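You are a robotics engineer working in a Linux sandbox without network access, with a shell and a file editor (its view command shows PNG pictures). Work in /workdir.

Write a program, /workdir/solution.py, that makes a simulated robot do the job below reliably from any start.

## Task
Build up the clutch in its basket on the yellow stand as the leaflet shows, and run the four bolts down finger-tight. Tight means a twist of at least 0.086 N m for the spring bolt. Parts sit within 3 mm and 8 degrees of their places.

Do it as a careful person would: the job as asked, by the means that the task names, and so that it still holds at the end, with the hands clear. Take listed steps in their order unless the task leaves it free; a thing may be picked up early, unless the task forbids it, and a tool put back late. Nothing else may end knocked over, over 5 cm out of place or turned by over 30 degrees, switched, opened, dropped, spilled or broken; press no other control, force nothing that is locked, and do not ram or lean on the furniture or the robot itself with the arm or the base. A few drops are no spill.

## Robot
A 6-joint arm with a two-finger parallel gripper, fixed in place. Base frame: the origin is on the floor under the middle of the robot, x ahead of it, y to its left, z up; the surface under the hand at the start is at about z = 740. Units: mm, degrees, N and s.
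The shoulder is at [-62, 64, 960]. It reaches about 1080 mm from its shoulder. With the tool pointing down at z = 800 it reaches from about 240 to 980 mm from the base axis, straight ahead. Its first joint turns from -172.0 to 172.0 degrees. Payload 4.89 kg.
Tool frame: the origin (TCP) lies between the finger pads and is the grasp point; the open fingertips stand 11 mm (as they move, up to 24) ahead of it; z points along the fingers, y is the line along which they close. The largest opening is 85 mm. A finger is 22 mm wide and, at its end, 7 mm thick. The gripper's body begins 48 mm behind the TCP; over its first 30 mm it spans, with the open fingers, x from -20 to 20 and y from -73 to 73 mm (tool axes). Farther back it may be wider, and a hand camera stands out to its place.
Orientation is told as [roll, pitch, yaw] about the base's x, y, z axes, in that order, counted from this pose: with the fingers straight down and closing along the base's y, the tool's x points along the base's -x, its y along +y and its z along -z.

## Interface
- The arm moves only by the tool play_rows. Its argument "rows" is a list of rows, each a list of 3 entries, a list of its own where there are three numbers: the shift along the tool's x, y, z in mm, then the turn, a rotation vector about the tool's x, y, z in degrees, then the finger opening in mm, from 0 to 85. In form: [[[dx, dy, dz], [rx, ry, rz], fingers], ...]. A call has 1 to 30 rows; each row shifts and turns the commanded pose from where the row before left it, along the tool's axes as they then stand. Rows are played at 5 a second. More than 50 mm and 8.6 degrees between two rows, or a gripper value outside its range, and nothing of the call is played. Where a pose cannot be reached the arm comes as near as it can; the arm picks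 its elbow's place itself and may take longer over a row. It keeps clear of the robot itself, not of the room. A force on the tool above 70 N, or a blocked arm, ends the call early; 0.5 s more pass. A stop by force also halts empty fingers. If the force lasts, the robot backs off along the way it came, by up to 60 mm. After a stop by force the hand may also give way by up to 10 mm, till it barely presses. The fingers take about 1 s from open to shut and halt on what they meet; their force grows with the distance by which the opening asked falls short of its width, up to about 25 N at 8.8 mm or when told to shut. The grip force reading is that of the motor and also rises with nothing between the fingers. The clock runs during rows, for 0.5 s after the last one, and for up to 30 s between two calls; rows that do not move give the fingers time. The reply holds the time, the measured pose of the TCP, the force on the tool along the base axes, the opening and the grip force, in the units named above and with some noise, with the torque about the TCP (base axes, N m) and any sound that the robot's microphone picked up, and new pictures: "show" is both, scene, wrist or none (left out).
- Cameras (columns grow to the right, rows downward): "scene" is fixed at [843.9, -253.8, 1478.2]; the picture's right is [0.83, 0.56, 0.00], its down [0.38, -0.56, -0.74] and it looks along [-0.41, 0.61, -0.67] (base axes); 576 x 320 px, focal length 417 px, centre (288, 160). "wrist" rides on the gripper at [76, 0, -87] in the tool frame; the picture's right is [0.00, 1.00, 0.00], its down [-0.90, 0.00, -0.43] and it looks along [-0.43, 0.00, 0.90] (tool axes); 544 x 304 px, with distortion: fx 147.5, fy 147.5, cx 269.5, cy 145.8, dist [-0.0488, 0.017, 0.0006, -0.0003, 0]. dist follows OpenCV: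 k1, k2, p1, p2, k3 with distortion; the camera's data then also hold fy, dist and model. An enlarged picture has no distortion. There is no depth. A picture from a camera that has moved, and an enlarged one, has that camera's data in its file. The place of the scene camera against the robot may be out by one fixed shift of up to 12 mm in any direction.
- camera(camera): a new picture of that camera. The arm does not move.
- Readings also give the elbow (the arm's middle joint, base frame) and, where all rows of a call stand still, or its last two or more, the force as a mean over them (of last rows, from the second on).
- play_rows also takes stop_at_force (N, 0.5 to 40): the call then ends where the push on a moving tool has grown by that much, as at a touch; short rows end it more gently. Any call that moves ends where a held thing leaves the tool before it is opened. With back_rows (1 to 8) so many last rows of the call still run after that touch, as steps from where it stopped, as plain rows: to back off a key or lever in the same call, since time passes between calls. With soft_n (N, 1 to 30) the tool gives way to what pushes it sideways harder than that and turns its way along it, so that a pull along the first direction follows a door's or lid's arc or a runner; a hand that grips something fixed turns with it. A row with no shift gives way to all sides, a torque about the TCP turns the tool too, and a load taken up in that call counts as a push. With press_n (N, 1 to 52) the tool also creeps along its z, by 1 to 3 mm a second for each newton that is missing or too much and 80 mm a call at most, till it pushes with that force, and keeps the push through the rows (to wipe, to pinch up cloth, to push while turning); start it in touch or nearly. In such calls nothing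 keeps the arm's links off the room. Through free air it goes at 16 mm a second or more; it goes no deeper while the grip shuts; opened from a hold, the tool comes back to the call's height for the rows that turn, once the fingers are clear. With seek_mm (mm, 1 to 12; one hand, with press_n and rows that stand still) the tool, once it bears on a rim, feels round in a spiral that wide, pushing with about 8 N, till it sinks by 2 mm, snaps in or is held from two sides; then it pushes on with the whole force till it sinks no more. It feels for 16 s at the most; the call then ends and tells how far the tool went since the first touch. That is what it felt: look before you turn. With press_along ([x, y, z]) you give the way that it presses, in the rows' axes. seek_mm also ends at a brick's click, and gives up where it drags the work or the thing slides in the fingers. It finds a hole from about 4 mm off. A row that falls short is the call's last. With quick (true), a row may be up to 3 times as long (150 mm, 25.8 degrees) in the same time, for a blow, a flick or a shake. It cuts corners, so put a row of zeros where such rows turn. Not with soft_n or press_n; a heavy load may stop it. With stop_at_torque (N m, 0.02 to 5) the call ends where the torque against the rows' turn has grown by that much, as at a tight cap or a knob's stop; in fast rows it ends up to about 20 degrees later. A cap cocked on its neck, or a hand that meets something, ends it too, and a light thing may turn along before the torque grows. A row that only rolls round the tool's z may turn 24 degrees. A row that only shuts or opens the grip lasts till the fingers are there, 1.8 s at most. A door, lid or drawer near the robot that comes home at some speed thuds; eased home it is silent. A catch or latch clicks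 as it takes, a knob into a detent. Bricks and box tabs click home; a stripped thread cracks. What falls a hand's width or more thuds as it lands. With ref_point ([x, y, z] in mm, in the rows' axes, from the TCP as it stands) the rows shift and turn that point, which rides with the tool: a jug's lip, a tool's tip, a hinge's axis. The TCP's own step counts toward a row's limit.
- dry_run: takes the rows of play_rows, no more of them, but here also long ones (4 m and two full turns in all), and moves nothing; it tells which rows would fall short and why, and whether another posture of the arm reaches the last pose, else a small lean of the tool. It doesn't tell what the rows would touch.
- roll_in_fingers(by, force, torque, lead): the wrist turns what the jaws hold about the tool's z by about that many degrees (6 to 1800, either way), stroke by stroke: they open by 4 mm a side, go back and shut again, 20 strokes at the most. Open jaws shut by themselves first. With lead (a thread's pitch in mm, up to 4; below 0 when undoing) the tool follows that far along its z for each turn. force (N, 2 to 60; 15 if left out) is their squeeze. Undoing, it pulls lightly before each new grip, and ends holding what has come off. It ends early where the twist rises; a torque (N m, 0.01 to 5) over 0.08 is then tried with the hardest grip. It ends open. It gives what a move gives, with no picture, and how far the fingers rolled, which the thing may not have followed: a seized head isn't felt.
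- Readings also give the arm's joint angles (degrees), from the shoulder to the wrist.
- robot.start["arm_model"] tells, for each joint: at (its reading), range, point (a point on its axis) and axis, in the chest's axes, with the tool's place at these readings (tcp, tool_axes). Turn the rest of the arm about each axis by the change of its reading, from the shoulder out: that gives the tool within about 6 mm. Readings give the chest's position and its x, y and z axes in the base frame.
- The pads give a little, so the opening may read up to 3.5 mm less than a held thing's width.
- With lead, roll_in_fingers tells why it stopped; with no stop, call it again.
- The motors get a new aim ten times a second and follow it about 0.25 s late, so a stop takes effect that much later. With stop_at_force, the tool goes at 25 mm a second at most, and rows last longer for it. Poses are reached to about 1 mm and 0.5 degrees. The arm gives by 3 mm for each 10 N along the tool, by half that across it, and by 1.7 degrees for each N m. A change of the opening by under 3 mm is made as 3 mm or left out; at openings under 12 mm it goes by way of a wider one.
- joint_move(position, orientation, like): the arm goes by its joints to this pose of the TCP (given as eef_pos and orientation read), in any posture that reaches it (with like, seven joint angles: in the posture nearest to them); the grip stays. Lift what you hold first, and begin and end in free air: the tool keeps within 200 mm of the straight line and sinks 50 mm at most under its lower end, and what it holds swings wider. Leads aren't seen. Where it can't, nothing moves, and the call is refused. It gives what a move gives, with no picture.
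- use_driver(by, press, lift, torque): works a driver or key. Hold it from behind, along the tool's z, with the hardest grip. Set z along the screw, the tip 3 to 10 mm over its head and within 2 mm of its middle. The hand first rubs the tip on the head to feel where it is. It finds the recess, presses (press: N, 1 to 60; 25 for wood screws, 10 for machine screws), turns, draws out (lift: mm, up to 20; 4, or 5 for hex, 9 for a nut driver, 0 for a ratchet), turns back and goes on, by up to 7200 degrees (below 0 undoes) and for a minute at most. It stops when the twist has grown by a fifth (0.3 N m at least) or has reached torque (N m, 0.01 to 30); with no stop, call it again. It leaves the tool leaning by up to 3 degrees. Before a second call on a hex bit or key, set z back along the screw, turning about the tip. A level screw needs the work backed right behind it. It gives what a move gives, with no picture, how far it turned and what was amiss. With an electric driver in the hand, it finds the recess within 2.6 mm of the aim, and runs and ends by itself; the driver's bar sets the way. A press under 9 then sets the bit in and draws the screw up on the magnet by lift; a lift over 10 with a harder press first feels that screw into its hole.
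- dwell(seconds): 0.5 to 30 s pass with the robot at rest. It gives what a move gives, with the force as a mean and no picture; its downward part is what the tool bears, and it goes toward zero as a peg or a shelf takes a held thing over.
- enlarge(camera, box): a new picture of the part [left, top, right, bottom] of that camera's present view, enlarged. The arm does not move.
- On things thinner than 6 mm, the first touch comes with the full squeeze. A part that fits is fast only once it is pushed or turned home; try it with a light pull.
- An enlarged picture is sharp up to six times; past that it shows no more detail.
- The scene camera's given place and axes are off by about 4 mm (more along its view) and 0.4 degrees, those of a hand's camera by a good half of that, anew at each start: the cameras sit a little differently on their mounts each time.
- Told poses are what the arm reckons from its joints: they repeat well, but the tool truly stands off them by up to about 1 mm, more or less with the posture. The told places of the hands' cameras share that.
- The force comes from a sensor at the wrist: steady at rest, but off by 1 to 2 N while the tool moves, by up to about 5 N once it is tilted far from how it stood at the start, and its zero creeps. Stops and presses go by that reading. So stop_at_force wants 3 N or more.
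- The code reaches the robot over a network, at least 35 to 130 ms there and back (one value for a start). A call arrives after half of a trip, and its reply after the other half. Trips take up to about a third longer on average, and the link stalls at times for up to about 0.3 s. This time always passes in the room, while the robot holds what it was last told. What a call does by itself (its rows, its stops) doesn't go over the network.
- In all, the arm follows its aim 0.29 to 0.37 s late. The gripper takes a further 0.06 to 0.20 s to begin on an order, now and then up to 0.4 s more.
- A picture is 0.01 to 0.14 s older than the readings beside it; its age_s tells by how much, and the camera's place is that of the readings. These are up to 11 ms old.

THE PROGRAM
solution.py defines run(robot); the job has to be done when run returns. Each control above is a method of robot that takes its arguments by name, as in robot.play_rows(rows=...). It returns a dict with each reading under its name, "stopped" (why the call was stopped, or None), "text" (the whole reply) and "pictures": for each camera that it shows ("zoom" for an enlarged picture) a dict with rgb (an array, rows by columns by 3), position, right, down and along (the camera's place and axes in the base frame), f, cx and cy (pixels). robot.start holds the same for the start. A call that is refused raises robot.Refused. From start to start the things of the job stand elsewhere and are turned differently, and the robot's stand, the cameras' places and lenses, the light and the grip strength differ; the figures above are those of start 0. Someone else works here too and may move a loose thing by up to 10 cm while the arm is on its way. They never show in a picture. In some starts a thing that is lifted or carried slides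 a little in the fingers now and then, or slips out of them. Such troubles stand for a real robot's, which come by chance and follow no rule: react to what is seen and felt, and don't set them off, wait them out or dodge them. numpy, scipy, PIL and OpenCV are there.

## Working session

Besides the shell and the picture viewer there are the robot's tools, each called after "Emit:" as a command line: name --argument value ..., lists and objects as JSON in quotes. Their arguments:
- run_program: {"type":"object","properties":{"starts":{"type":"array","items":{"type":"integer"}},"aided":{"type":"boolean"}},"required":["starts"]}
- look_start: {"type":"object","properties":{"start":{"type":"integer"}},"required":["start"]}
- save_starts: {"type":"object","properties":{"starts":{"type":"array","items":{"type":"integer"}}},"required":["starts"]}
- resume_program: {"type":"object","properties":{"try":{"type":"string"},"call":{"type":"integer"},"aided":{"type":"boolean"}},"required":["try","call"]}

Start 0 reads:
time: 0.0
eef_pos: [196.8, 552.6, 994.0]
orientation: [0.0, 0.1, -0.1]
wrist_force: [0.0, 0.0, 0.0]
wrist_torque: [0.0, 0.0, 0.0]
gripper_width: 85.0
grasp_force: 0.1
joint angles: [62.5, 11.8, 0.0, 99.1, 110.9, 89.9, 62.5]
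elbow: [94.0, 81.0, 1376.1]
chest position: [-0.0, -0.2, 959.9]
chest axes: [[1.0, -0.0004, 0.0], [0.0004, 1.0, 0.0], [0.0, 0.0, 1.0]]
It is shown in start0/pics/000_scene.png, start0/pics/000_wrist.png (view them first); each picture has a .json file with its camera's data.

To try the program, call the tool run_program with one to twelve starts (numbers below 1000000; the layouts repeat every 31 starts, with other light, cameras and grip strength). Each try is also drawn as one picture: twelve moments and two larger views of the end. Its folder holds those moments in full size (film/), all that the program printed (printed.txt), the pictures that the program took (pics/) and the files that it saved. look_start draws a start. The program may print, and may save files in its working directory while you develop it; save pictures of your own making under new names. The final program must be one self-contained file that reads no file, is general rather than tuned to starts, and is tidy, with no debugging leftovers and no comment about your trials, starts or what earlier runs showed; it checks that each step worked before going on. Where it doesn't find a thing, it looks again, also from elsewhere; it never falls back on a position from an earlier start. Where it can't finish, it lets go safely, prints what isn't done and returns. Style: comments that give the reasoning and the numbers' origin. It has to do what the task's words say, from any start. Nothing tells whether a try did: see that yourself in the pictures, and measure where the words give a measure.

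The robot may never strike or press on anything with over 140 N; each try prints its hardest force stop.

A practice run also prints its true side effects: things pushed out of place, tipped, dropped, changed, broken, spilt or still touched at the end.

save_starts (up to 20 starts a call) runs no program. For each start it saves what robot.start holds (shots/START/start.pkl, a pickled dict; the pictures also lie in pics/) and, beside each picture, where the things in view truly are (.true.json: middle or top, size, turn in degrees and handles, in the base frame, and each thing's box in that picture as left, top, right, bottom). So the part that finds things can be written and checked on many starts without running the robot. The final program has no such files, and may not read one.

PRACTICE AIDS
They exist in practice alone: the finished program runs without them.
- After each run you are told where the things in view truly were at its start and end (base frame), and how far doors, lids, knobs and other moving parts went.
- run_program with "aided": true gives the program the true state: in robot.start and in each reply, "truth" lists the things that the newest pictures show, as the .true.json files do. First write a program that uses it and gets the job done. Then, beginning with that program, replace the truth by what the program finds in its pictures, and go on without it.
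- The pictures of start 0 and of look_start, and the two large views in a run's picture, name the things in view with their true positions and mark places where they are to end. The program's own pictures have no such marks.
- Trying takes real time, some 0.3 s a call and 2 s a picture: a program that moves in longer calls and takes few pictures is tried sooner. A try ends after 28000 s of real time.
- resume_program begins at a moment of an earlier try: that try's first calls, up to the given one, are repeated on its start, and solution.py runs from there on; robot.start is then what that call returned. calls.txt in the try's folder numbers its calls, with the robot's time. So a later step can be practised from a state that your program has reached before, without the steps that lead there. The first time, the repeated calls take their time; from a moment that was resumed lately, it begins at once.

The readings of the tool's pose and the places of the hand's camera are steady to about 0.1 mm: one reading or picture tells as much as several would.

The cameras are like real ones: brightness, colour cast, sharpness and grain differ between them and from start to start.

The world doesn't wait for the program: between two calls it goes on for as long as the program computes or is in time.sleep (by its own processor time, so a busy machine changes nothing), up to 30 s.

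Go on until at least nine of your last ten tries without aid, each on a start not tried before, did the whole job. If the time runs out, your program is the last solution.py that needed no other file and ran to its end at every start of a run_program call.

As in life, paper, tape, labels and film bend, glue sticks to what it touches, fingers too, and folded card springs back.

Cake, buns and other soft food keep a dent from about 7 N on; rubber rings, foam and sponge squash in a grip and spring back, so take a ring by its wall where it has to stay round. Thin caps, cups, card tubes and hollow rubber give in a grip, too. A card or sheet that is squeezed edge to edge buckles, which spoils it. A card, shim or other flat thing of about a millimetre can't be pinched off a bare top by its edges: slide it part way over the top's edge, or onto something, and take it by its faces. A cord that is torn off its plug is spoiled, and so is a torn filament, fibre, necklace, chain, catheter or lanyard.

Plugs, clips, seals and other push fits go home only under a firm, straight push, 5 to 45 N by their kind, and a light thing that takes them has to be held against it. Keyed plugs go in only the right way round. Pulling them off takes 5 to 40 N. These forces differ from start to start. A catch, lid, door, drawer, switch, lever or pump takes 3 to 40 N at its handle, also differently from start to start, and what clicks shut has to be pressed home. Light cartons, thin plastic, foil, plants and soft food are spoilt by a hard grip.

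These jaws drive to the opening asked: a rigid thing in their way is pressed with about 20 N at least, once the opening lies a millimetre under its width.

```bash
cd /workdir; ls -laR . | head -50; cat start0/pics/*.json; nproc; free -g; python3 -c "import cv2, numpy, scipy; print(cv2.__version__, numpy.__version__, scipy.__version__)"
```

```text
.:
total 16
drwxr-xr-x  4 agent agent 4096 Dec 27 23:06 .
drwxr-xr-x 22 root  root  4096 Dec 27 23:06 ..
drwxr-xr-x  2 agent agent 4096 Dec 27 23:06 pics
drwxr-xr-x  3 agent agent 4096 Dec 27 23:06 start0

./pics:
total 8
drwxr-xr-x 2 agent agent 4096 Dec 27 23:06 .
drwxr-xr-x 4 agent agent 4096 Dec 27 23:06 ..

./start0:
total 12
drwxr-xr-x 3 agent agent 4096 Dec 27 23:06 .
drwxr-xr-x 4 agent agent 4096 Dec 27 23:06 ..
drwxr-xr-x 2 agent agent 4096 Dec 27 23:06 pics

./start0/pics:
total 552
drwxr-xr-x 2 agent agent   4096 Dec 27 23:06 .
drwxr-xr-x 3 agent agent   4096 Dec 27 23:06 ..
-rw-r--r-- 1 agent agent    195 Jan  1  1970 000_scene.json
-rw-r--r-- 1 agent agent 297476 Jan  1  1970 000_scene.png
-rw-r--r-- 1 agent agent    273 Jan  1  1970 000_wrist.json
-rw-r--r-- 1 agent agent 247013 Jan  1  1970 000_wrist.png
{"position": [843.9, -253.8, 1478.2], "right": [0.831, 0.5563, 0.0], "down": [0.3753, -0.5606, -0.7382], "along": [-0.4106, 0.6134, -0.6746], "f": 417.0, "cx": 288.0, "cy": 160.0, "age_s": 0.021}{"position": [121.2, 553.7, 1081.6], "right": [0.0012, 1.0, -0.0011], "down": [0.9029, -0.0006, 0.4299], "along": [0.4298, -0.0015, -0.9029], "f": 147.5, "cx": 269.5, "cy": 145.8, "fy": 147.5, "dist": [-0.0488, 0.017, 0.0006, -0.0003, 0], "model": "radial", "age_s": 0.034}2
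               total        used        free      shared  buff/cache   available
Mem:               3           0           3           0           0           3
Swap:              0           0           0
4.12.0 2.3.5 1.16.1
```

View /workdir/start0/pics/000_scene.png

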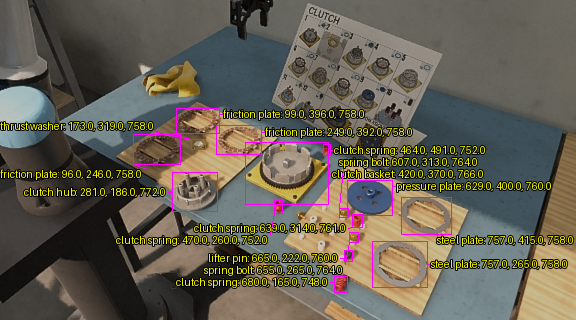

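View /workdir/start0/pics/000_wrist.png

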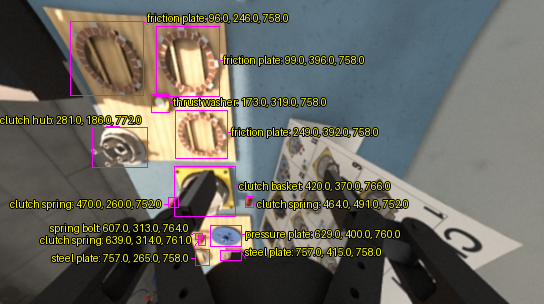

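Emit:
save_starts --starts '[0,1,2,3,4,5,6,7,8,9,10,11,12,13,14,15,16,17,18,19]'

```text
shots/0: start.pkl, pics/000_scene.true.json, pics/000_wrist.true.json
shots/1: start.pkl, pics/000_scene.true.json, pics/000_wrist.true.json
shots/2: start.pkl, pics/000_scene.true.json, pics/000_wrist.true.json
shots/3: start.pkl, pics/000_scene.true.json, pics/000_wrist.true.json
shots/4: start.pkl, pics/000_scene.true.json, pics/000_wrist.true.json
shots/5: start.pkl, pics/000_scene.true.json, pics/000_wrist.true.json
shots/6: start.pkl, pics/000_scene.true.json, pics/000_wrist.true.json
shots/7: start.pkl, pics/000_scene.true.json, pics/000_wrist.true.json
shots/8: start.pkl, pics/000_scene.true.json, pics/000_wrist.true.json
shots/9: start.pkl, pics/000_scene.true.json, pics/000_wrist.true.json
shots/10: start.pkl, pics/000_scene.true.json, pics/000_wrist.true.json
shots/11: start.pkl, pics/000_scene.true.json, pics/000_wrist.true.json
shots/12: start.pkl, pics/000_scene.true.json, pics/000_wrist.true.json
shots/13: start.pkl, pics/000_scene.true.json, pics/000_wrist.true.json
shots/14: start.pkl, pics/000_scene.true.json, pics/000_wrist.true.json
shots/15: start.pkl, pics/000_scene.true.json, pics/000_wrist.true.json
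shots/16: start.pkl, pics/000_scene.true.json, pics/000_wrist.true.json
shots/17: start.pkl, pics/000_scene.true.json, pics/000_wrist.true.json
shots/18: start.pkl, pics/000_scene.true.json, pics/000_wrist.true.json
shots/19: start.pkl, pics/000_scene.true.json, pics/000_wrist.true.json
```

Emit:
look_start --start 1

```text
time: 0.0
eef_pos: [282.1, 326.7, 1004.5]
orientation: [0.0, 0.0, -0.1]
wrist_force: [0.0, 0.0, 0.0]
wrist_torque: [0.0, 0.0, 0.0]
gripper_width: 85.1
grasp_force: 0.0
joint angles: [35.9, -13.5, 0.0, 122.3, 108.8, 90.0, 36.0]
elbow: [-24.0, -52.9, 1373.0]
chest position: [0.0, -0.0, 960.0]
chest axes: [[1.0, -0.0004, 0.0], [0.0004, 1.0, 0.0], [0.0, 0.0, 1.0]]
pictures: runs/002_start1/pics/000_scene.png, runs/002_start1/pics/000_wrist.png
```

```bash
cd /workdir; ls -R shots/0 runs; cat shots/0/pics/000_scene.true.json; echo; python3 -c "
import pickle
d=pickle.load(open('shots/0/start.pkl','rb'))
for k,v in d.items():
    if k=='pictures':
        for c,p in v.items(): print(c,{a:(b if a!='rgb' else b.shape) for a,b in p.items()})
    else: print(k,v)
"
```

```text
runs:
002_start1

runs/002_start1:
pics

runs/002_start1/pics:
000_scene.json
000_scene.png
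000_wrist.json
000_wrist.png

shots/0:
pics
start.pkl

shots/0/pics:
000_scene.json
000_scene.png
000_scene.true.json
000_wrist.json
000_wrist.png
000_wrist.true.json
{"time_s": 0.0, "things": [{"name": "clutch basket", "centre": [420.0, 370.0, 766.0], "size": [150.0, 150.0, 52.0], "yaw": 0.0, "tilt": 0, "foot_top_z": [740.0, 792.0], "box": [245, 142, 328, 204]}, {"name": "thrust washer", "centre": [173.0, 319.0, 758.0], "size": [38.0, 38.0, 2.0], "yaw": -1.0, "tilt": 0, "foot_top_z": [757.0, 759.0], "box": [191, 139, 205, 149]}, {"name": "clutch hub", "centre": [281.0, 186.0, 772.0], "size": [104.0, 104.0, 47.0], "yaw": -67.0, "tilt": 0, "foot_top_z": [749.0, 796.0], "box": [172, 172, 217, 211]}, {"name": "friction plate", "centre": [96.0, 246.0, 758.0], "size": [119.0, 119.0, 3.0], "yaw": -1.0, "tilt": 0, "foot_top_z": [757.0, 760.0], "box": [133, 134, 180, 164]}, {"name": "steel plate", "centre": [757.0, 265.0, 758.0], "size": [103.0, 103.0, 2.0], "yaw": 0.0, "tilt": 0, "foot_top_z": [757.0, 759.0], "box": [372, 241, 427, 287]}, {"name": "friction plate", "centre": [99.0, 396.0, 758.0], "size": [119.0, 119.0, 3.0], "yaw": -1.0, "tilt": 0, "foot_top_z": [757.0, 760.0], "box": [176, 108, 219, 133]}, {"name": "steel plate", "centre": [757.0, 415.0, 758.0], "size": [103.0, 103.0, 2.0], "yaw": 0.0, "tilt": 0, "foot_top_z": [757.0, 759.0], "box": [401, 197, 451, 234]}, {"name": "friction plate", "centre": [249.0, 392.0, 758.0], "size": [119.0, 119.0, 3.0], "yaw": -1.0, "tilt": 0, "foot_top_z": [757.0, 760.0], "box": [216, 125, 261, 154]}, {"name": "pressure plate", "centre": [629.0, 400.0, 760.0], "size": [104.0, 104.0, 22.0], "yaw": -83.0, "tilt": 0, "foot_top_z": [749.0, 771.0], "box": [347, 180, 392, 215]}, {"name": "lifter pin", "centre": [665.0, 222.0, 760.0], "size":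 [16.0, 16.0, 22.0], "yaw": 164.0, "tilt": 0, "foot_top_z": [749.0, 771.0], "box": [344, 250, 352, 261]}, {"name": "clutch spring", "centre": [639.0, 314.0, 761.0], "size": [17.0, 17.0, 24.0], "yaw": 112.0, "tilt": 0, "foot_top_z": [749.0, 773.0], "box": [352, 214, 362, 227]}, {"name": "clutch spring", "centre": [470.0, 260.0, 752.0], "size": [17.0, 17.0, 24.0], "yaw": 59.0, "tilt": 0, "foot_top_z": [740.0, 764.0], "box": [274, 200, 282, 213]}, {"name": "clutch spring", "centre": [464.0, 491.0, 752.0], "size": [17.0, 17.0, 24.0], "yaw": 99.0, "tilt": 0, "foot_top_z": [740.0, 764.0], "box": [323, 144, 330, 155]}, {"name": "clutch spring", "centre": [680.0, 165.0, 748.0], "size": [17.0, 17.0, 24.0], "yaw": -172.0, "tilt": 90, "foot_top_z": [740.0, 757.0], "box": [334, 276, 347, 292]}, {"name": "spring bolt", "centre": [655.0, 265.0, 764.0], "size": [19.0, 19.0, 26.0], "yaw": 0.0, "tilt": 0, "foot_top_z": [751.0, 777.0], "box": [349, 232, 358, 242]}, {"name": "spring bolt", "centre": [607.0, 313.0, 764.0], "size": [19.0, 19.0, 26.0], "yaw": 0.0, "tilt": 0, "foot_top_z": [751.0, 777.0], "box": [339, 208, 348, 217]}]}
stopped None
text time: 0.0
eef_pos: [196.8, 552.6, 994.0]
orientation: [0.0, 0.1, -0.1]
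wrist_force: [0.0, 0.0, 0.0]
wrist_torque: [0.0, 0.0, 0.0]
gripper_width: 85.0
grasp_force: 0.1
joint angles: [62.5, 11.8, 0.0, 99.1, 110.9, 89.9, 62.5]
elbow: [94.0, 81.0, 1376.1]
chest position: [-0.0, -0.2, 959.9]
chest axes: [[1.0, -0.0004, 0.0], [0.0004, 1.0, 0.0], [0.0, 0.0, 1.0]]
time 0.0
eef_pos [196.8, 552.6, 994.0]
orientation [0.0, 0.1, -0.1]
wrist_force [0.0, 0.0, 0.0]
wrist_torque [0.0, 0.0, 0.0]
gripper_width 85.0
grasp_force 0.1
joint angles [62.5, 11.8, 0.0, 99.1, 110.9, 89.9, 62.5]
elbow [94.0, 81.0, 1376.1]
chest position [-0.0, -0.2, 959.9]
chest axes [[1.0, -0.0004, 0.0], [0.0004, 1.0, 0.0], [0.0, 0.0, 1.0]]
scene {'position': array([ 843.9, -253.8, 1478.2]), 'right': array([0.831 , 0.5563, 0.    ]), 'down': array([ 0.3753, -0.5606, -0.7382]), 'along': array([-0.4106,  0.6134, -0.6746]), 'f': 417.0, 'cx': 288.0, 'cy': 160.0, 'age_s': 0.021, 'rgb': (320, 576, 3)}
wrist {'position': array([ 121.2,  553.7, 1081.6]), 'right': array([ 0.0012,  1.    , -0.0011]), 'down': array([ 9.029e-01, -6.000e-04,  4.299e-01]), 'along': array([ 0.4298, -0.0015, -0.9029]), 'f': 147.5, 'cx': 269.5, 'cy': 145.8, 'fy': 147.5, 'dist': array([-0.0488,  0.017 ,  0.0006, -0.0003,  0.    ]), 'model': 'radial', 'age_s': 0.034, 'rgb': (304, 544, 3)}
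arm_model {'at': [62.48, 11.84, 0.0, 99.05, 110.87, 89.91, 62.52], 'range': [[-170.0, 170.0], [-95.0, 112.0], [0.0, 0.0], [2.0, 164.0], [-66.0, 273.0], [-170.0, 170.0], [-175.0, 175.0]], 'point': [[60.0, 0.0, 0.0], [-62.4, 63.8, 0.0], [-62.4, 63.8, 0.0], [94.1, 80.6, 416.0], [263.3, 405.3, 276.1], [150.7, 464.0, 276.1], [196.8, 552.8, 176.1]], 'axis': [[0.0, 0.0, 1.0], [-0.8868, 0.4621, 0.0], [0.0, 0.0, 0.0], [-0.8868, 0.4621, 0.0], [0.8868, -0.4621, 0.0], [-0.4621, -0.8868, 0.0005], [-0.0017, 0.0004, -1.0]], 'slides': [False, False, False, False, False, False, False], 'tcp': [196.5, 552.8, 34.1], 'tool_axes': [[-1.0, 0.0008, 0.0017], [0.0008, 1.0, 0.0004], [-0.0017, 0.0004, -1.0]]}
```

View /workdir/runs/002_start1/pics/000_scene.png

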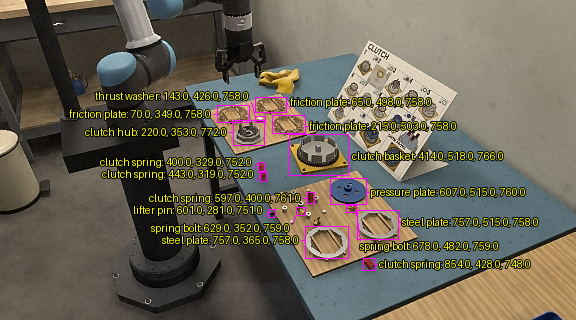

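```bash
cd /workdir; cat > solution.py <<'EOF'
import numpy as np, cv2
def run(robot):
    def z(name, cam, box):
        r = robot.enlarge(camera=cam, box=box)
        p = r['pictures']['zoom']
        print(name, {k:(v if k!='rgb' else v.shape) for k,v in p.items()})
        print(r['text'])
        cv2.imwrite(name+'.png', p['rgb'][:,:,::-1])
    z('leaf','scene',[265,0,445,145])
    z('leaf_a','scene',[285,0,381,54])
    z('leaf_b','scene',[345,15,441,69])
    z('leaf_c','scene',[275,45,371,99])
    z('leaf_d','scene',[335,60,431,114])
    z('leaf_e','scene',[265,80,361,134])
    z('leaf_f','scene',[325,85,421,139])
    z('basket','scene',[235,135,341,210])
    z('left','scene',[115,100,265,215])
    z('right','scene',[280,170,460,310])
    z('bolts','scene',[285,200,381,270])
EOF
python3 - <<'EOF'
import json,glob
for s in range(20):
    T={}
    for c in ('scene','wrist'):
        for t in json.load(open(f'/workdir/shots/{s}/pics/000_{c}.true.json'))['things']:
            T[(t['name'],tuple(t['centre']))]=t
    print('START',s)
    for k in sorted(T): t=T[k]; print('   ',t['name'],t['centre'],t['size'],t['yaw'],t['tilt'],t['foot_top_z'], [x for x in t if x not in ('name','centre','size','yaw','tilt','foot_top_z','box')]) if s<5 else None
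EOF
```

```text
START 0
    clutch basket [420.0, 370.0, 766.0] [150.0, 150.0, 52.0] 0.0 0 [740.0, 792.0] []
    clutch hub [281.0, 186.0, 772.0] [104.0, 104.0, 47.0] -67.0 0 [749.0, 796.0] []
    clutch spring [464.0, 491.0, 752.0] [17.0, 17.0, 24.0] 99.0 0 [740.0, 764.0] []
    clutch spring [470.0, 260.0, 752.0] [17.0, 17.0, 24.0] 59.0 0 [740.0, 764.0] []
    clutch spring [639.0, 314.0, 761.0] [17.0, 17.0, 24.0] 112.0 0 [749.0, 773.0] []
    clutch spring [680.0, 165.0, 748.0] [17.0, 17.0, 24.0] -172.0 90 [740.0, 757.0] []
    friction plate [96.0, 246.0, 758.0] [119.0, 119.0, 3.0] -1.0 0 [757.0, 760.0] []
    friction plate [99.0, 396.0, 758.0] [119.0, 119.0, 3.0] -1.0 0 [757.0, 760.0] []
    friction plate [249.0, 392.0, 758.0] [119.0, 119.0, 3.0] -1.0 0 [757.0, 760.0] []
    lifter pin [665.0, 222.0, 760.0] [16.0, 16.0, 22.0] 164.0 0 [749.0, 771.0] []
    pressure plate [629.0, 400.0, 760.0] [104.0, 104.0, 22.0] -83.0 0 [749.0, 771.0] []
    spring bolt [607.0, 313.0, 764.0] [19.0, 19.0, 26.0] 0.0 0 [751.0, 777.0] []
    spring bolt [655.0, 265.0, 764.0] [19.0, 19.0, 26.0] 0.0 0 [751.0, 777.0] []
    steel plate [757.0, 265.0, 758.0] [103.0, 103.0, 2.0] 0.0 0 [757.0, 759.0] []
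    steel plate [757.0, 415.0, 758.0] [103.0, 103.0, 2.0] 0.0 0 [757.0, 759.0] []
    thrust washer [173.0, 319.0, 758.0] [38.0, 38.0, 2.0] -1.0 0 [757.0, 759.0] []
START 1
    clutch basket [414.0, 518.0, 766.0] [150.0, 150.0, 52.0] -9.0 0 [740.0, 792.0] []
    clutch hub [220.0, 353.0, 772.0] [104.0, 104.0, 47.0] 2.0 0 [749.0, 796.0] []
    clutch spring [400.0, 329.0, 752.0] [17.0, 17.0, 24.0] 94.0 0 [740.0, 764.0] []
    clutch spring [443.0, 319.0, 752.0] [17.0, 17.0, 24.0] 24.0 0 [740.0, 764.0] []
    clutch spring [597.0, 400.0, 761.0] [17.0, 17.0, 24.0] 36.0 0 [749.0, 773.0] []
    clutch spring [854.0, 428.0, 748.0] [17.0, 17.0, 24.0] 94.0 90 [737.0, 760.0] []
    friction plate [65.0, 498.0, 758.0] [119.0, 119.0, 3.0] 2.0 0 [757.0, 760.0] []
    friction plate [70.0, 349.0, 758.0] [119.0, 119.0, 3.0] 2.0 0 [757.0, 760.0] []
    friction plate [215.0, 503.0, 758.0] [119.0, 119.0, 3.0] 2.0 0 [757.0, 760.0] []
    lifter pin [601.0, 281.0, 751.0] [16.0, 16.0, 22.0] 7.0 0 [740.0, 762.0] []
    pressure plate [607.0, 515.0, 760.0] [104.0, 104.0, 22.0] 0.0 0 [749.0, 771.0] []
    spring bolt [629.0, 352.0, 759.0] [19.0, 19.0, 26.0] -35.0 109 [742.0, 775.0] []
    spring bolt [678.0, 482.0, 759.0] [19.0, 19.0, 26.0] 134.0 109 [742.0, 775.0] []
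    steel plate [757.0, 365.0, 758.0] [103.0, 103.0, 2.0] 0.0 0 [757.0, 759.0] []
    steel plate [757.0, 515.0, 758.0] [103.0, 103.0, 2.0] 0.0 0 [757.0, 759.0] []
    thrust washer [143.0, 426.0, 758.0] [38.0, 38.0, 2.0] 2.0 0 [757.0, 759.0] []
START 2
    clutch basket [416.0, 506.0, 766.0] [150.0, 150.0, 52.0] -87.0 0 [740.0, 792.0] []
    clutch hub [293.0, 318.0, 772.0] [104.0, 104.0, 47.0] 4.0 0 [749.0, 796.0] []
    clutch spring [387.0, 360.0, 752.0] [17.0, 17.0, 24.0] -59.0 0 [740.0, 764.0] []
    clutch spring [533.0, 280.0, 752.0] [17.0, 17.0, 24.0] -112.0 0 [740.0, 764.0] []
    clutch spring [623.0, 281.0, 752.0] [17.0, 17.0, 24.0] -11.0 0 [740.0, 764.0] []
    clutch spring [659.0, 332.0, 761.0] [17.0, 17.0, 24.0] 135.0 0 [749.0, 773.0] []
    friction plate [83.0, 365.0, 758.0] [119.0, 119.0, 3.0] 0.0 0 [757.0, 760.0] []
    friction plate [83.0, 515.0, 758.0] [119.0, 119.0, 3.0] 0.0 0 [757.0, 760.0] []
    friction plate [233.0, 515.0, 758.0] [119.0, 119.0, 3.0] 0.0 0 [757.0, 760.0] []
    lifter pin [662.0, 294.0, 760.0] [16.0, 16.0, 22.0] 80.0 0 [749.0, 771.0] []
    pressure plate [607.0, 515.0, 760.0] [104.0, 104.0, 22.0] 0.0 0 [749.0, 771.0] []
    spring bolt [607.0, 413.0, 764.0] [19.0, 19.0, 26.0] 0.0 0 [751.0, 777.0] []
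    spring bolt [655.0, 365.0, 764.0] [19.0, 19.0, 26.0] 0.0 0 [751.0, 777.0] []
    steel plate [757.0, 365.0, 758.0] [103.0, 103.0, 2.0] 0.0 0 [757.0, 759.0] []
    steel plate [757.0, 515.0, 758.0] [103.0, 103.0, 2.0] 0.0 0 [757.0, 759.0] []
    thrust washer [158.0, 440.0, 758.0] [38.0, 38.0, 2.0] 0.0 0 [757.0, 759.0] []
START 3
    clutch basket [23.0, 633.0, 766.0] [150.0, 150.0, 52.0] 42.0 0 [740.0, 792.0] []
    clutch hub [30.0, 405.0, 772.0] [104.0, 104.0, 47.0] -14.0 0 [749.0, 796.0] []
    clutch spring [115.0, 532.0, 752.0] [17.0, 17.0, 24.0] 91.0 0 [740.0, 764.0] []
    clutch spring [170.0, 963.0, 748.0] [17.0, 17.0, 24.0] 41.0 90 [740.0, 757.0] []
    clutch spring [171.0, 561.0, 752.0] [17.0, 17.0, 24.0] -66.0 0 [740.0, 764.0] []
    clutch spring [324.0, 700.0, 761.0] [17.0, 17.0, 24.0] 0.0 0 [749.0, 773.0] []
    friction plate [-235.0, 423.0, 758.0] [119.0, 119.0, 3.0] 45.0 0 [757.0, 760.0] []
    friction plate [-129.0, 317.0, 758.0] [119.0, 119.0, 3.0] 45.0 0 [757.0, 760.0] []
    friction plate [-129.0, 529.0, 758.0] [119.0, 119.0, 3.0] 45.0 0 [757.0, 760.0] []
    lifter pin [242.0, 687.0, 762.0] [16.0, 16.0, 22.0] 45.0 0 [751.0, 773.0] []
    pressure plate [136.0, 793.0, 760.0] [104.0, 104.0, 22.0] 45.0 0 [749.0, 771.0] []
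    spring bolt [284.0, 734.0, 759.0] [19.0, 19.0, 26.0] -47.0 109 [742.0, 775.0] []
    spring bolt [383.0, 870.0, 750.0] [19.0, 19.0, 26.0] -62.0 113 [733.0, 767.0] []
    steel plate [242.0, 899.0, 758.0] [103.0, 103.0, 2.0] 45.0 0 [757.0, 759.0] []
    steel plate [348.0, 793.0, 758.0] [103.0, 103.0, 2.0] 45.0 0 [757.0, 759.0] []
    thrust washer [-129.0, 423.0, 758.0] [38.0, 38.0, 2.0] 45.0 0 [757.0, 759.0] []
START 4
    clutch basket [588.0, 292.0, 766.0] [150.0, 150.0, 52.0] -51.0 0 [740.0, 792.0] []
    clutch hub [286.0, 269.0, 772.0] [104.0, 104.0, 47.0] -178.0 0 [749.0, 796.0] []
    clutch spring [471.0, 214.0, 752.0] [17.0, 17.0, 24.0] 9.0 0 [740.0, 764.0] []
    clutch spring [619.0, -108.0, 748.0] [17.0, 17.0, 24.0] -40.0 90 [740.0, 757.0] []
    clutch spring [620.0, 149.0, 761.0] [17.0, 17.0, 24.0] -142.0 0 [749.0, 773.0] []
    clutch spring [937.0, 53.0, 752.0] [17.0, 17.0, 24.0] -149.0 0 [740.0, 764.0] []
    friction plate [210.0, 415.0, 758.0] [119.0, 119.0, 3.0] -43.0 0 [757.0, 760.0] []
    friction plate [312.0, 525.0, 758.0] [119.0, 119.0, 3.0] -43.0 0 [757.0, 760.0] []
    friction plate [422.0, 424.0, 758.0] [119.0, 119.0, 3.0] -43.0 0 [757.0, 760.0] []
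    lifter pin [605.0, -42.0, 760.0] [16.0, 16.0, 22.0] 109.0 0 [749.0, 771.0] []
    pressure plate [723.0, 147.0, 760.0] [104.0, 104.0, 22.0] -45.0 0 [749.0, 771.0] []
    spring bolt [633.0, -21.0, 759.0] [19.0, 19.0, 26.0] -107.0 106 [744.0, 774.0] []
    spring bolt [700.0, 62.0, 759.0] [19.0, 19.0, 26.0] 12.0 109 [742.0, 775.0] []
    steel plate [723.0, -65.0, 758.0] [103.0, 103.0, 2.0] -45.0 0 [757.0, 759.0] []
    steel plate [829.0, 41.0, 758.0] [103.0, 103.0, 2.0] -45.0 0 [757.0, 759.0] []
    thrust washer [316.0, 419.0, 758.0] [38.0, 38.0, 2.0] -43.0 0 [757.0, 759.0] []
START 5
START 6
START 7
START 8
START 9
START 10
START 11
START 12
START 13
START 14
START 15
START 16
START 17
START 18
START 19
```

Emit:
run_program --starts '[0]' --aided true

```text
start 0: the program ran to its end; ended at 1 s after 11 calls; force stops 0; side effects: none; picture: runs/003_start0/film.png
truly, at the start (base frame, mm): clutch basket middle [420.0, 370.0, 766.0], turned 0.0 degrees; thrust washer middle [173.0, 319.0, 758.0], turned -1.0 degrees; clutch hub middle [281.0, 186.0, 772.0], turned -67.0 degrees; friction plate middle [96.0, 246.0, 758.0], turned -1.0 degrees; steel plate middle [757.0, 265.0, 758.0], turned 0.0 degrees; friction plate middle [99.0, 396.0, 758.0], turned -1.0 degrees; steel plate middle [757.0, 415.0, 758.0], turned 0.0 degrees; friction plate middle [249.0, 392.0, 758.0], turned -1.0 degrees; pressure plate middle [629.0, 400.0, 760.0], turned -83.0 degrees; lifter pin middle [665.0, 222.0, 760.0], turned 164.0 degrees; clutch spring middle [639.0, 314.0, 761.0], turned 112.0 degrees; clutch spring middle [470.0, 260.0, 752.0], turned 59.0 degrees; clutch spring middle [464.0, 491.0, 752.0], turned 99.0 degrees; clutch spring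 middle [680.0, 165.0, 748.0], turned -172.0 degrees; spring bolt middle [655.0, 265.0, 764.0], turned 0.0 degrees; spring bolt middle [607.0, 313.0, 764.0], turned 0.0 degrees
truly, at the end (base frame, mm): clutch basket middle [420.0, 370.0, 766.0], turned 0.0 degrees; thrust washer middle [173.0, 319.0, 758.0], turned -1.0 degrees; clutch hub middle [281.0, 186.0, 772.0], turned -67.0 degrees; friction plate middle [96.0, 246.0, 758.0], turned -1.0 degrees; steel plate middle [757.0, 265.0, 758.0], turned 0.0 degrees; friction plate middle [99.0, 396.0, 758.0], turned -1.0 degrees; steel plate middle [757.0, 415.0, 758.0], turned 0.0 degrees; friction plate middle [249.0, 392.0, 758.0], turned -1.0 degrees; pressure plate middle [629.0, 400.0, 760.0], turned -83.0 degrees; lifter pin middle [665.0, 222.0, 760.0], turned 164.0 degrees; clutch spring middle [639.0, 314.0, 761.0], turned 112.0 degrees; clutch spring middle [470.0, 260.0, 752.0], turned 59.0 degrees; clutch spring middle [464.0, 491.0, 752.0], turned 99.0 degrees; clutch spring middle [680.0, 165.0, 748.0], turned -172.0 degrees; spring bolt middle [655.0, 265.0, 764.0], turned 0.0 degrees; spring bolt middle [607.0, 313.0, 764.0], turned 0.0 degrees
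 3)}
5.93 times; it has an f, cx and cy of its own
leaf_c {'position': array([ 843.9, -253.8, 1478.2]), 'right': array([0.831 , 0.5563, 0.    ]), 'down': array([ 0.3753, -0.5606, -0.7382]), 'along': array([-0.4106,  0.6134, -0.6746]), 'f': 2471.0, 'cx': 80.6, 'cy': 681.5, 'age_s': 0.03, 'rgb': (320, 576, 3)}
5.93 times; it has an f, cx and cy of its own
leaf_d {'position': array([ 843.9, -253.8, 1478.2]), 'right': array([0.831 , 0.5563, 0.    ]), 'down': array([ 0.3753, -0.5606, -0.7382]), 'along': array([-0.4106,  0.6134, -0.6746]), 'f': 2471.0, 'cx': -275.0, 'cy': 592.6, 'age_s': 0.04, 'rgb': (320, 576, 3)}
5.93 times; it has an f, cx and cy of its own
leaf_e {'position': array([ 843.9, -253.8, 1478.2]), 'right': array([0.831 , 0.5563, 0.    ]), 'down': array([ 0.3753, -0.5606, -0.7382]), 'along': array([-0.4106,  0.6134, -0.6746]), 'f': 2471.0, 'cx': 139.9, 'cy': 474.1, 'age_s': 0.05, 'rgb': (320, 576, 3)}
5.93 times; it has an f, cx and cy of its own
leaf_f {'position': array([ 843.9, -253.8, 1478.2]), 'right': array([0.831 , 0.5563, 0.    ]), 'down': array([ 0.3753, -0.5606, -0.7382]), 'along': array([-0.4106,  0.6134, -0.6746]), 'f': 2471.0, 'cx': -215.7, 'cy': 444.4, 'age_s': 0.036, 'rgb': (320, 576, 3)}
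5.93 times; it has an f, cx and cy of its own
basket {'position': array([ 843.9, -253.8, 1478.2]), 'right': array([0.831 , 0.5563, 0.    ]), 'down': array([ 0.3753, -0.5606, -0.7382]), 'along': array([-0.4106,  0.6134, -0.6746]), 'f': 1779.1, 'cx': 288.0, 'cy': 106.7, 'age_s': 0.046, 'rgb': (320, 576, 3)}
4.27 times; it has an f, cx and cy of its own
left {'position': array([ 843.9, -253.8, 1478.2]), 'right': array([0.831 , 0.5563, 0.    ]), 'down': array([ 0.3753, -0.5606, -0.7382]), 'along': array([-0.4106,  0.6134, -0.6746]), 'f': 1160.3, 'cx': 560.7, 'cy': 167.0, 'age_s': 0.032, 'rgb': (320, 576, 3)}
2.78 times; it has an f, cx and cy of its own
right {'position': array([ 843.9, -253.8, 1478.2]), 'right': array([0.831 , 0.5563, 0.    ]), 'down': array([ 0.3753, -0.5606, -0.7382]), 'along': array([-0.4106,  0.6134, -0.6746]), 'f': 953.1, 'cx': 100.6, 'cy': -22.9, 'age_s': 0.042, 'rgb': (320, 576, 3)}
2.29 times; it has an f, cx and cy of its own
bolts {'position': array([ 843.9, -253.8, 1478.2]), 'right': array([0.831 , 0.5563, 0.    ]), 'down': array([ 0.3753, -0.5606, -0.7382]), 'along': array([-0.4106,  0.6134, -0.6746]), 'f': 1906.2, 'cx': 82.3, 'cy': -182.9, 'age_s': 0.028, 'rgb': (320, 576, 3)}
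4.57 times; it has an f, cx and cy of its own
```

```bash
cd /workdir; ls runs/003_start0 runs/003_start0/*; cat runs/003_start0/calls.txt; python3 - <<'EOF'
import cv2,numpy as np,glob
d='runs/003_start0/'
f=lambda n: cv2.imread(glob.glob(d+'**/'+n+'.png',recursive=True)[0])
cv2.imwrite('/tmp/a.png',np.vstack([np.hstack([f('leaf_a'),f('leaf_b')]),np.hstack([f('leaf_c'),f('leaf_d')]),np.hstack([f('leaf_e'),f('leaf_f')])]))
cv2.imwrite('/tmp/b.png',np.vstack([np.hstack([f('basket'),f('left')]),np.hstack([f('right'),f('bolts')])]))
EOF
```

```text
runs/003_start0/basket.png
runs/003_start0/bolts.png
runs/003_start0/calls.txt
runs/003_start0/film.png
runs/003_start0/leaf.png
runs/003_start0/leaf_a.png
runs/003_start0/leaf_b.png
runs/003_start0/leaf_c.png
runs/003_start0/leaf_d.png
runs/003_start0/leaf_e.png
runs/003_start0/leaf_f.png
runs/003_start0/left.png
runs/003_start0/printed.txt
runs/003_start0/right.png
runs/003_start0/solution.py

runs/003_start0:
basket.png
bolts.png
calls.txt
film
film.png
leaf.png
leaf_a.png
leaf_b.png
leaf_c.png
leaf_d.png
leaf_e.png
leaf_f.png
left.png
pics
printed.txt
right.png
solution.py

runs/003_start0/film:
00_0s.png
01_0s.png
02_0s.png
03_0s.png
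04_0s.png
05_0s.png
06_1s.png
07_1s.png
08_1s.png
09_1s.png
10_1s.png
11_1s.png

runs/003_start0/pics:
000_scene.json
000_scene.png
000_wrist.json
000_wrist.png
001_zoom.json
001_zoom.png
002_zoom.json
002_zoom.png
003_zoom.json
003_zoom.png
004_zoom.json
004_zoom.png
005_zoom.json
005_zoom.png
006_zoom.json
006_zoom.png
007_zoom.json
007_zoom.png
008_zoom.json
008_zoom.png
009_zoom.json
009_zoom.png
010_zoom.json
010_zoom.png
011_zoom.json
011_zoom.png
1 0.1 s enlarge
2 0.2 s enlarge
3 0.3 s enlarge
4 0.4 s enlarge
5 0.5 s enlarge
6 0.6 s enlarge
7 0.8 s enlarge
8 0.9 s enlarge
9 1.0 s enlarge
10 1.1 s enlarge
11 1.2 s enlarge
```

View /tmp/a.png

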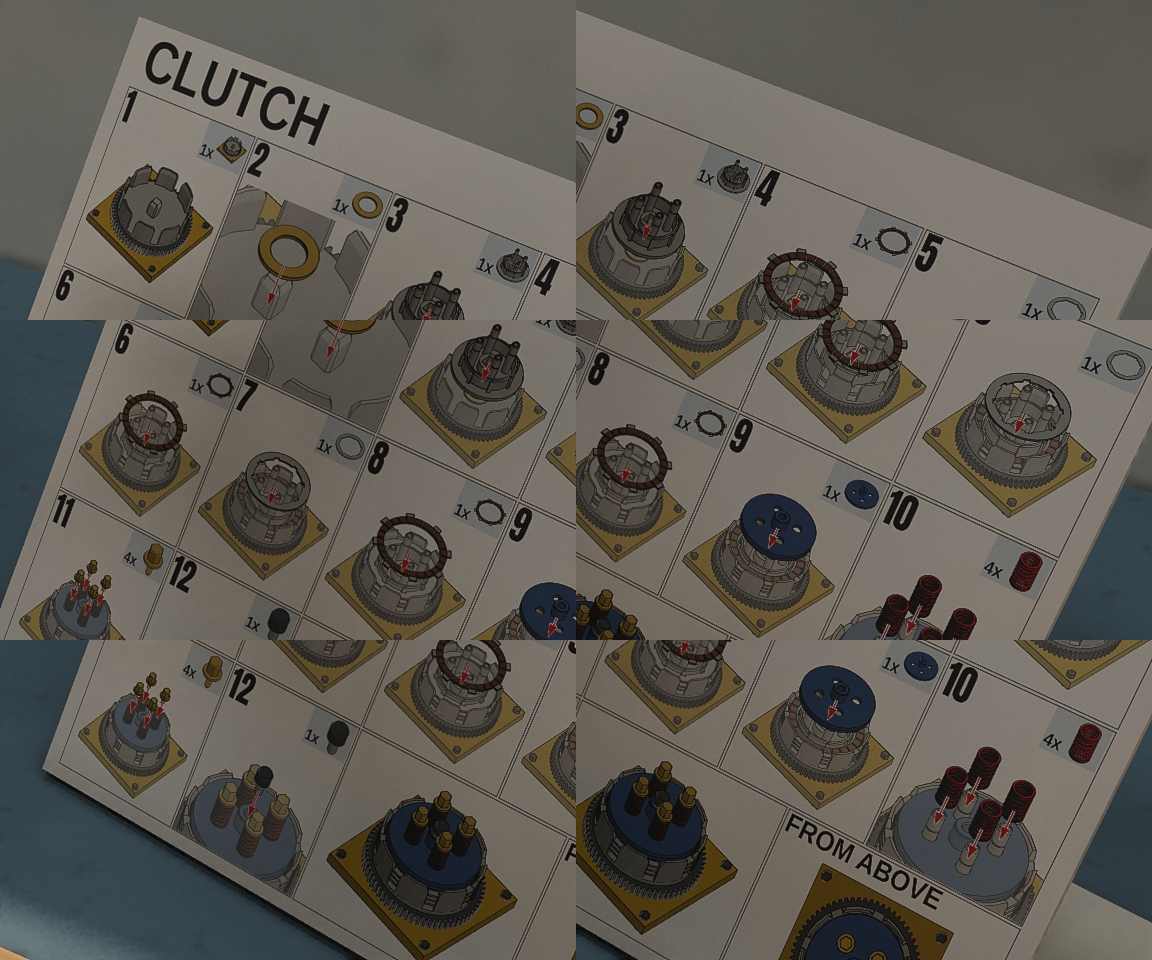

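View /tmp/b.png

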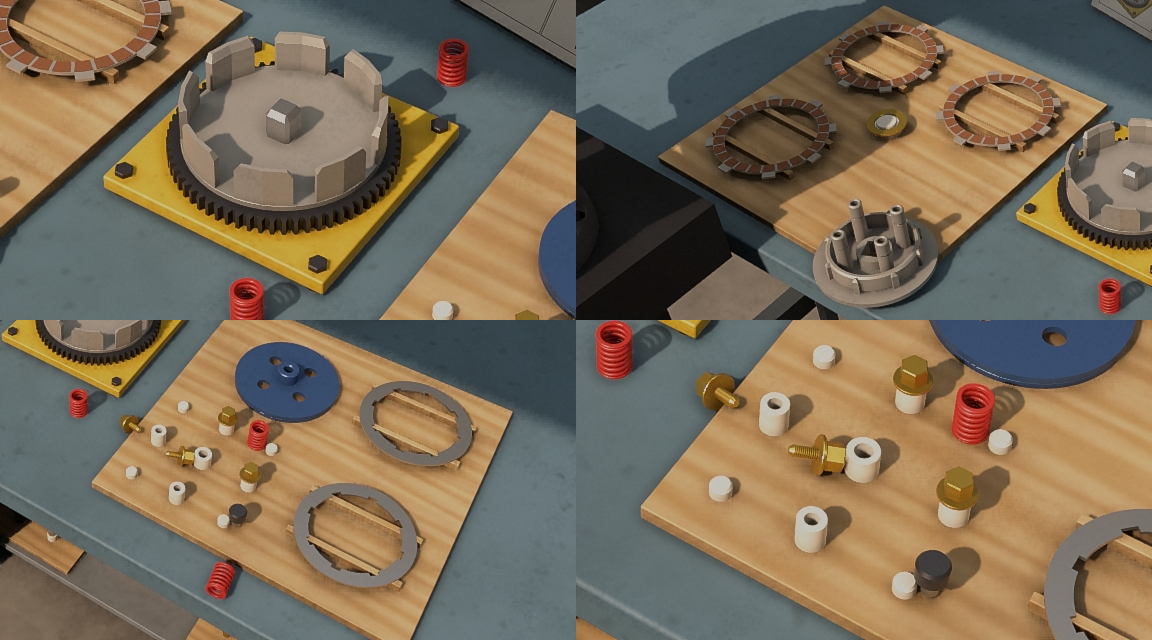

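```bash
cd /workdir; python3 - <<'EOF'
import cv2,numpy as np,pickle,json
ims=[]
for s in range(20):
    d=pickle.load(open(f'shots/{s}/start.pkl','rb'))
    im=d['pictures']['scene']['rgb'][:,:,::-1].copy()
    cv2.putText(im,str(s),(5,25),0,0.9,(0,255,255),2)
    ims.append(im)
    w=d['pictures']['wrist']; sc=d['pictures']['scene']
    b=[t for t in json.load(open(f'shots/{s}/pics/000_scene.true.json'))['things'] if 'basket' in t['name']][0]
    print(s,d['eef_pos'],d['orientation'],d['joint angles'],w['f'],w['rgb'].shape,sc['f'],sc['rgb'].shape,d['chest position'],b['centre'],b['yaw'])
ims.append(ims[0]*0)
cv2.imwrite('/tmp/a.png',np.vstack([np.hstack(ims[i*3:i*3+3]) for i in range(4)]))
cv2.imwrite('/tmp/b.png',np.vstack([np.hstack(ims[i*3:i*3+3]) for i in range(4,7)]))
EOF
```

```text
0 [196.8, 552.6, 994.0] [0.0, 0.1, -0.1] [62.5, 11.8, 0.0, 99.1, 110.9, 89.9, 62.5] 147.5 (304, 544, 3) 417.0 (320, 576, 3) [-0.0, -0.2, 959.9] [420.0, 370.0, 766.0] 0.0
1 [282.1, 326.7, 1004.5] [0.0, 0.0, -0.1] [35.9, -13.5, 0.0, 122.3, 108.8, 90.0, 36.0] 147.5 (304, 544, 3) 439.6 (320, 576, 3) [0.0, -0.0, 960.0] [414.0, 518.0, 766.0] -9.0
2 [537.0, 35.1, 1068.7] [0.0, 0.0, 0.0] [-12.1, -3.5, 0.0, 104.3, 100.8, 90.0, -12.1] 147.5 (304, 544, 3) 439.6 (320, 576, 3) [0.2, -0.1, 960.0] [416.0, 506.0, 766.0] -87.0
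3 [188.5, 494.2, 1089.5] [0.0, 0.0, 0.0] [60.2, 0.6, 0.0, 97.3, 97.9, 90.0, 60.2] 147.5 (304, 544, 3) 353.7 (320, 576, 3) [-0.0, -0.0, 960.1] [23.0, 633.0, 766.0] 42.0
4 [226.6, 371.3, 998.4] [0.0, 0.0, 0.0] [46.6, -11.3, 0.0, 121.7, 110.4, 90.0, 46.6] 147.5 (304, 544, 3) 374.3 (320, 576, 3) [-0.2, -0.0, 959.7] [588.0, 292.0, 766.0] -51.0
5 [436.3, 274.3, 1017.6] [0.0, 0.0, 0.0] [19.4, -3.5, 0.0, 112.1, 108.6, 90.0, 19.4] 147.5 (304, 544, 3) 439.6 (320, 576, 3) [-0.3, -0.2, 960.0] [414.0, 402.0, 766.0] -10.0
6 [336.5, 325.5, 1016.1] [0.0, 0.0, -0.1] [31.4, -9.1, 0.0, 117.2, 108.1, 90.0, 31.5] 147.5 (304, 544, 3) 370.7 (320, 576, 3) [0.1, -0.0, 960.1] [407.0, 365.0, 766.0] 1.0
7 [615.9, 138.8, 1024.7] [0.0, 0.0, 0.0] [0.5, 11.0, 0.0, 95.4, 106.4, 90.0, 0.5] 147.5 (304, 544, 3) 420.6 (320, 576, 3) [-0.2, -0.1, 960.1] [363.0, 444.0, 766.0] -96.0
8 [-131.3, 444.0, 1089.5] [0.0, 0.0, 0.0] [97.2, -3.3, 0.0, 101.0, 97.8, 90.0, 97.2] 147.5 (304, 544, 3) 317.3 (320, 576, 3) [0.0, -0.2, 960.0] [46.0, 633.0, 766.0] 46.0
9 [348.5, 312.6, 1081.6] [0.0, 0.0, 0.0] [28.9, -11.5, 0.0, 109.2, 97.7, 90.0, 29.0] 147.5 (304, 544, 3) 381.9 (320, 576, 3) [-0.1, 0.0, 959.9] [425.0, 386.0, 766.0] 0.0
10 [365.6, 261.9, 1067.0] [0.0, 0.0, 0.0] [21.1, -14.7, 0.0, 113.8, 99.1, 90.0, 21.2] 147.5 (304, 544, 3) 354.6 (320, 576, 3) [0.1, 0.2, 959.9] [356.0, 536.0, 766.0] -5.0
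11 [525.5, -33.7, 1019.0] [0.0, 0.0, 0.0] [-20.8, -3.4, 0.0, 111.7, 108.3, 90.0, -20.8] 147.5 (304, 544, 3) 419.0 (320, 576, 3) [-0.1, -0.1, 959.9] [415.0, 464.0, 766.0] 6.0
12 [425.0, 307.8, 988.0] [0.0, 0.0, 0.0] [23.8, -0.2, 0.0, 113.5, 113.2, 90.0, 23.8] 147.5 (304, 544, 3) 375.7 (320, 576, 3) [0.1, -0.0, 960.1] [57.0, 602.0, 766.0] 148.0
13 [132.9, 454.3, 1016.8] [0.0, 0.0, 0.0] [64.0, -4.2, 0.0, 112.8, 108.6, 90.0, 64.0] 147.5 (304, 544, 3) 379.9 (320, 576, 3) [0.0, 0.1, 960.2] [-10.0, 678.0, 766.0] 40.0
14 [319.9, 483.0, 1054.6] [0.0, 0.0, -0.1] [47.6, 6.7, 0.0, 95.9, 102.6, 90.0, 47.7] 147.5 (304, 544, 3) 376.4 (320, 576, 3) [0.1, 0.1, 959.9] [420.0, 370.0, 766.0] 0.0
15 [462.0, 235.6, 1093.7] [0.0, -0.1, 0.0] [13.7, -5.8, 0.0, 102.7, 97.0, 90.0, 13.7] 147.5 (304, 544, 3) 354.1 (320, 576, 3) [0.1, 0.0, 960.1] [379.0, 412.0, 766.0] 2.0
16 [533.2, 173.3, 1082.8] [0.0, 0.0, 0.0] [4.7, -0.2, 0.0, 99.1, 98.8, 90.0, 4.7] 147.5 (304, 544, 3) 357.3 (320, 576, 3) [-0.3, -0.3, 960.0] [462.0, 562.0, 766.0] 3.0
17 [-94.2, 542.9, 1083.1] [0.1, 0.0, 0.0] [92.1, 8.1, 0.0, 90.1, 98.3, 90.0, 92.1] 147.5 (304, 544, 3) 439.6 (320, 576, 3) [0.0, -0.1, 960.0] [-16.0, 674.0, 766.0] 34.0
18 [214.4, 460.7, 1037.3] [-0.1, 0.0, 0.1] [55.5, -1.4, 0.0, 107.0, 105.5, 90.0, 55.4] 147.5 (304, 544, 3) 439.6 (320, 576, 3) [0.2, 0.0, 960.0] [372.0, 377.0, 766.0] -6.0
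19 [-187.9, 589.1, 1004.2] [-0.1, 0.0, 0.0] [100.7, 20.6, 0.0, 85.9, 106.4, 90.0, 100.7] 147.5 (304, 544, 3) 369.8 (320, 576, 3) [0.0, -0.1, 959.9] [-9.0, 684.0, 766.0] -52.0
```

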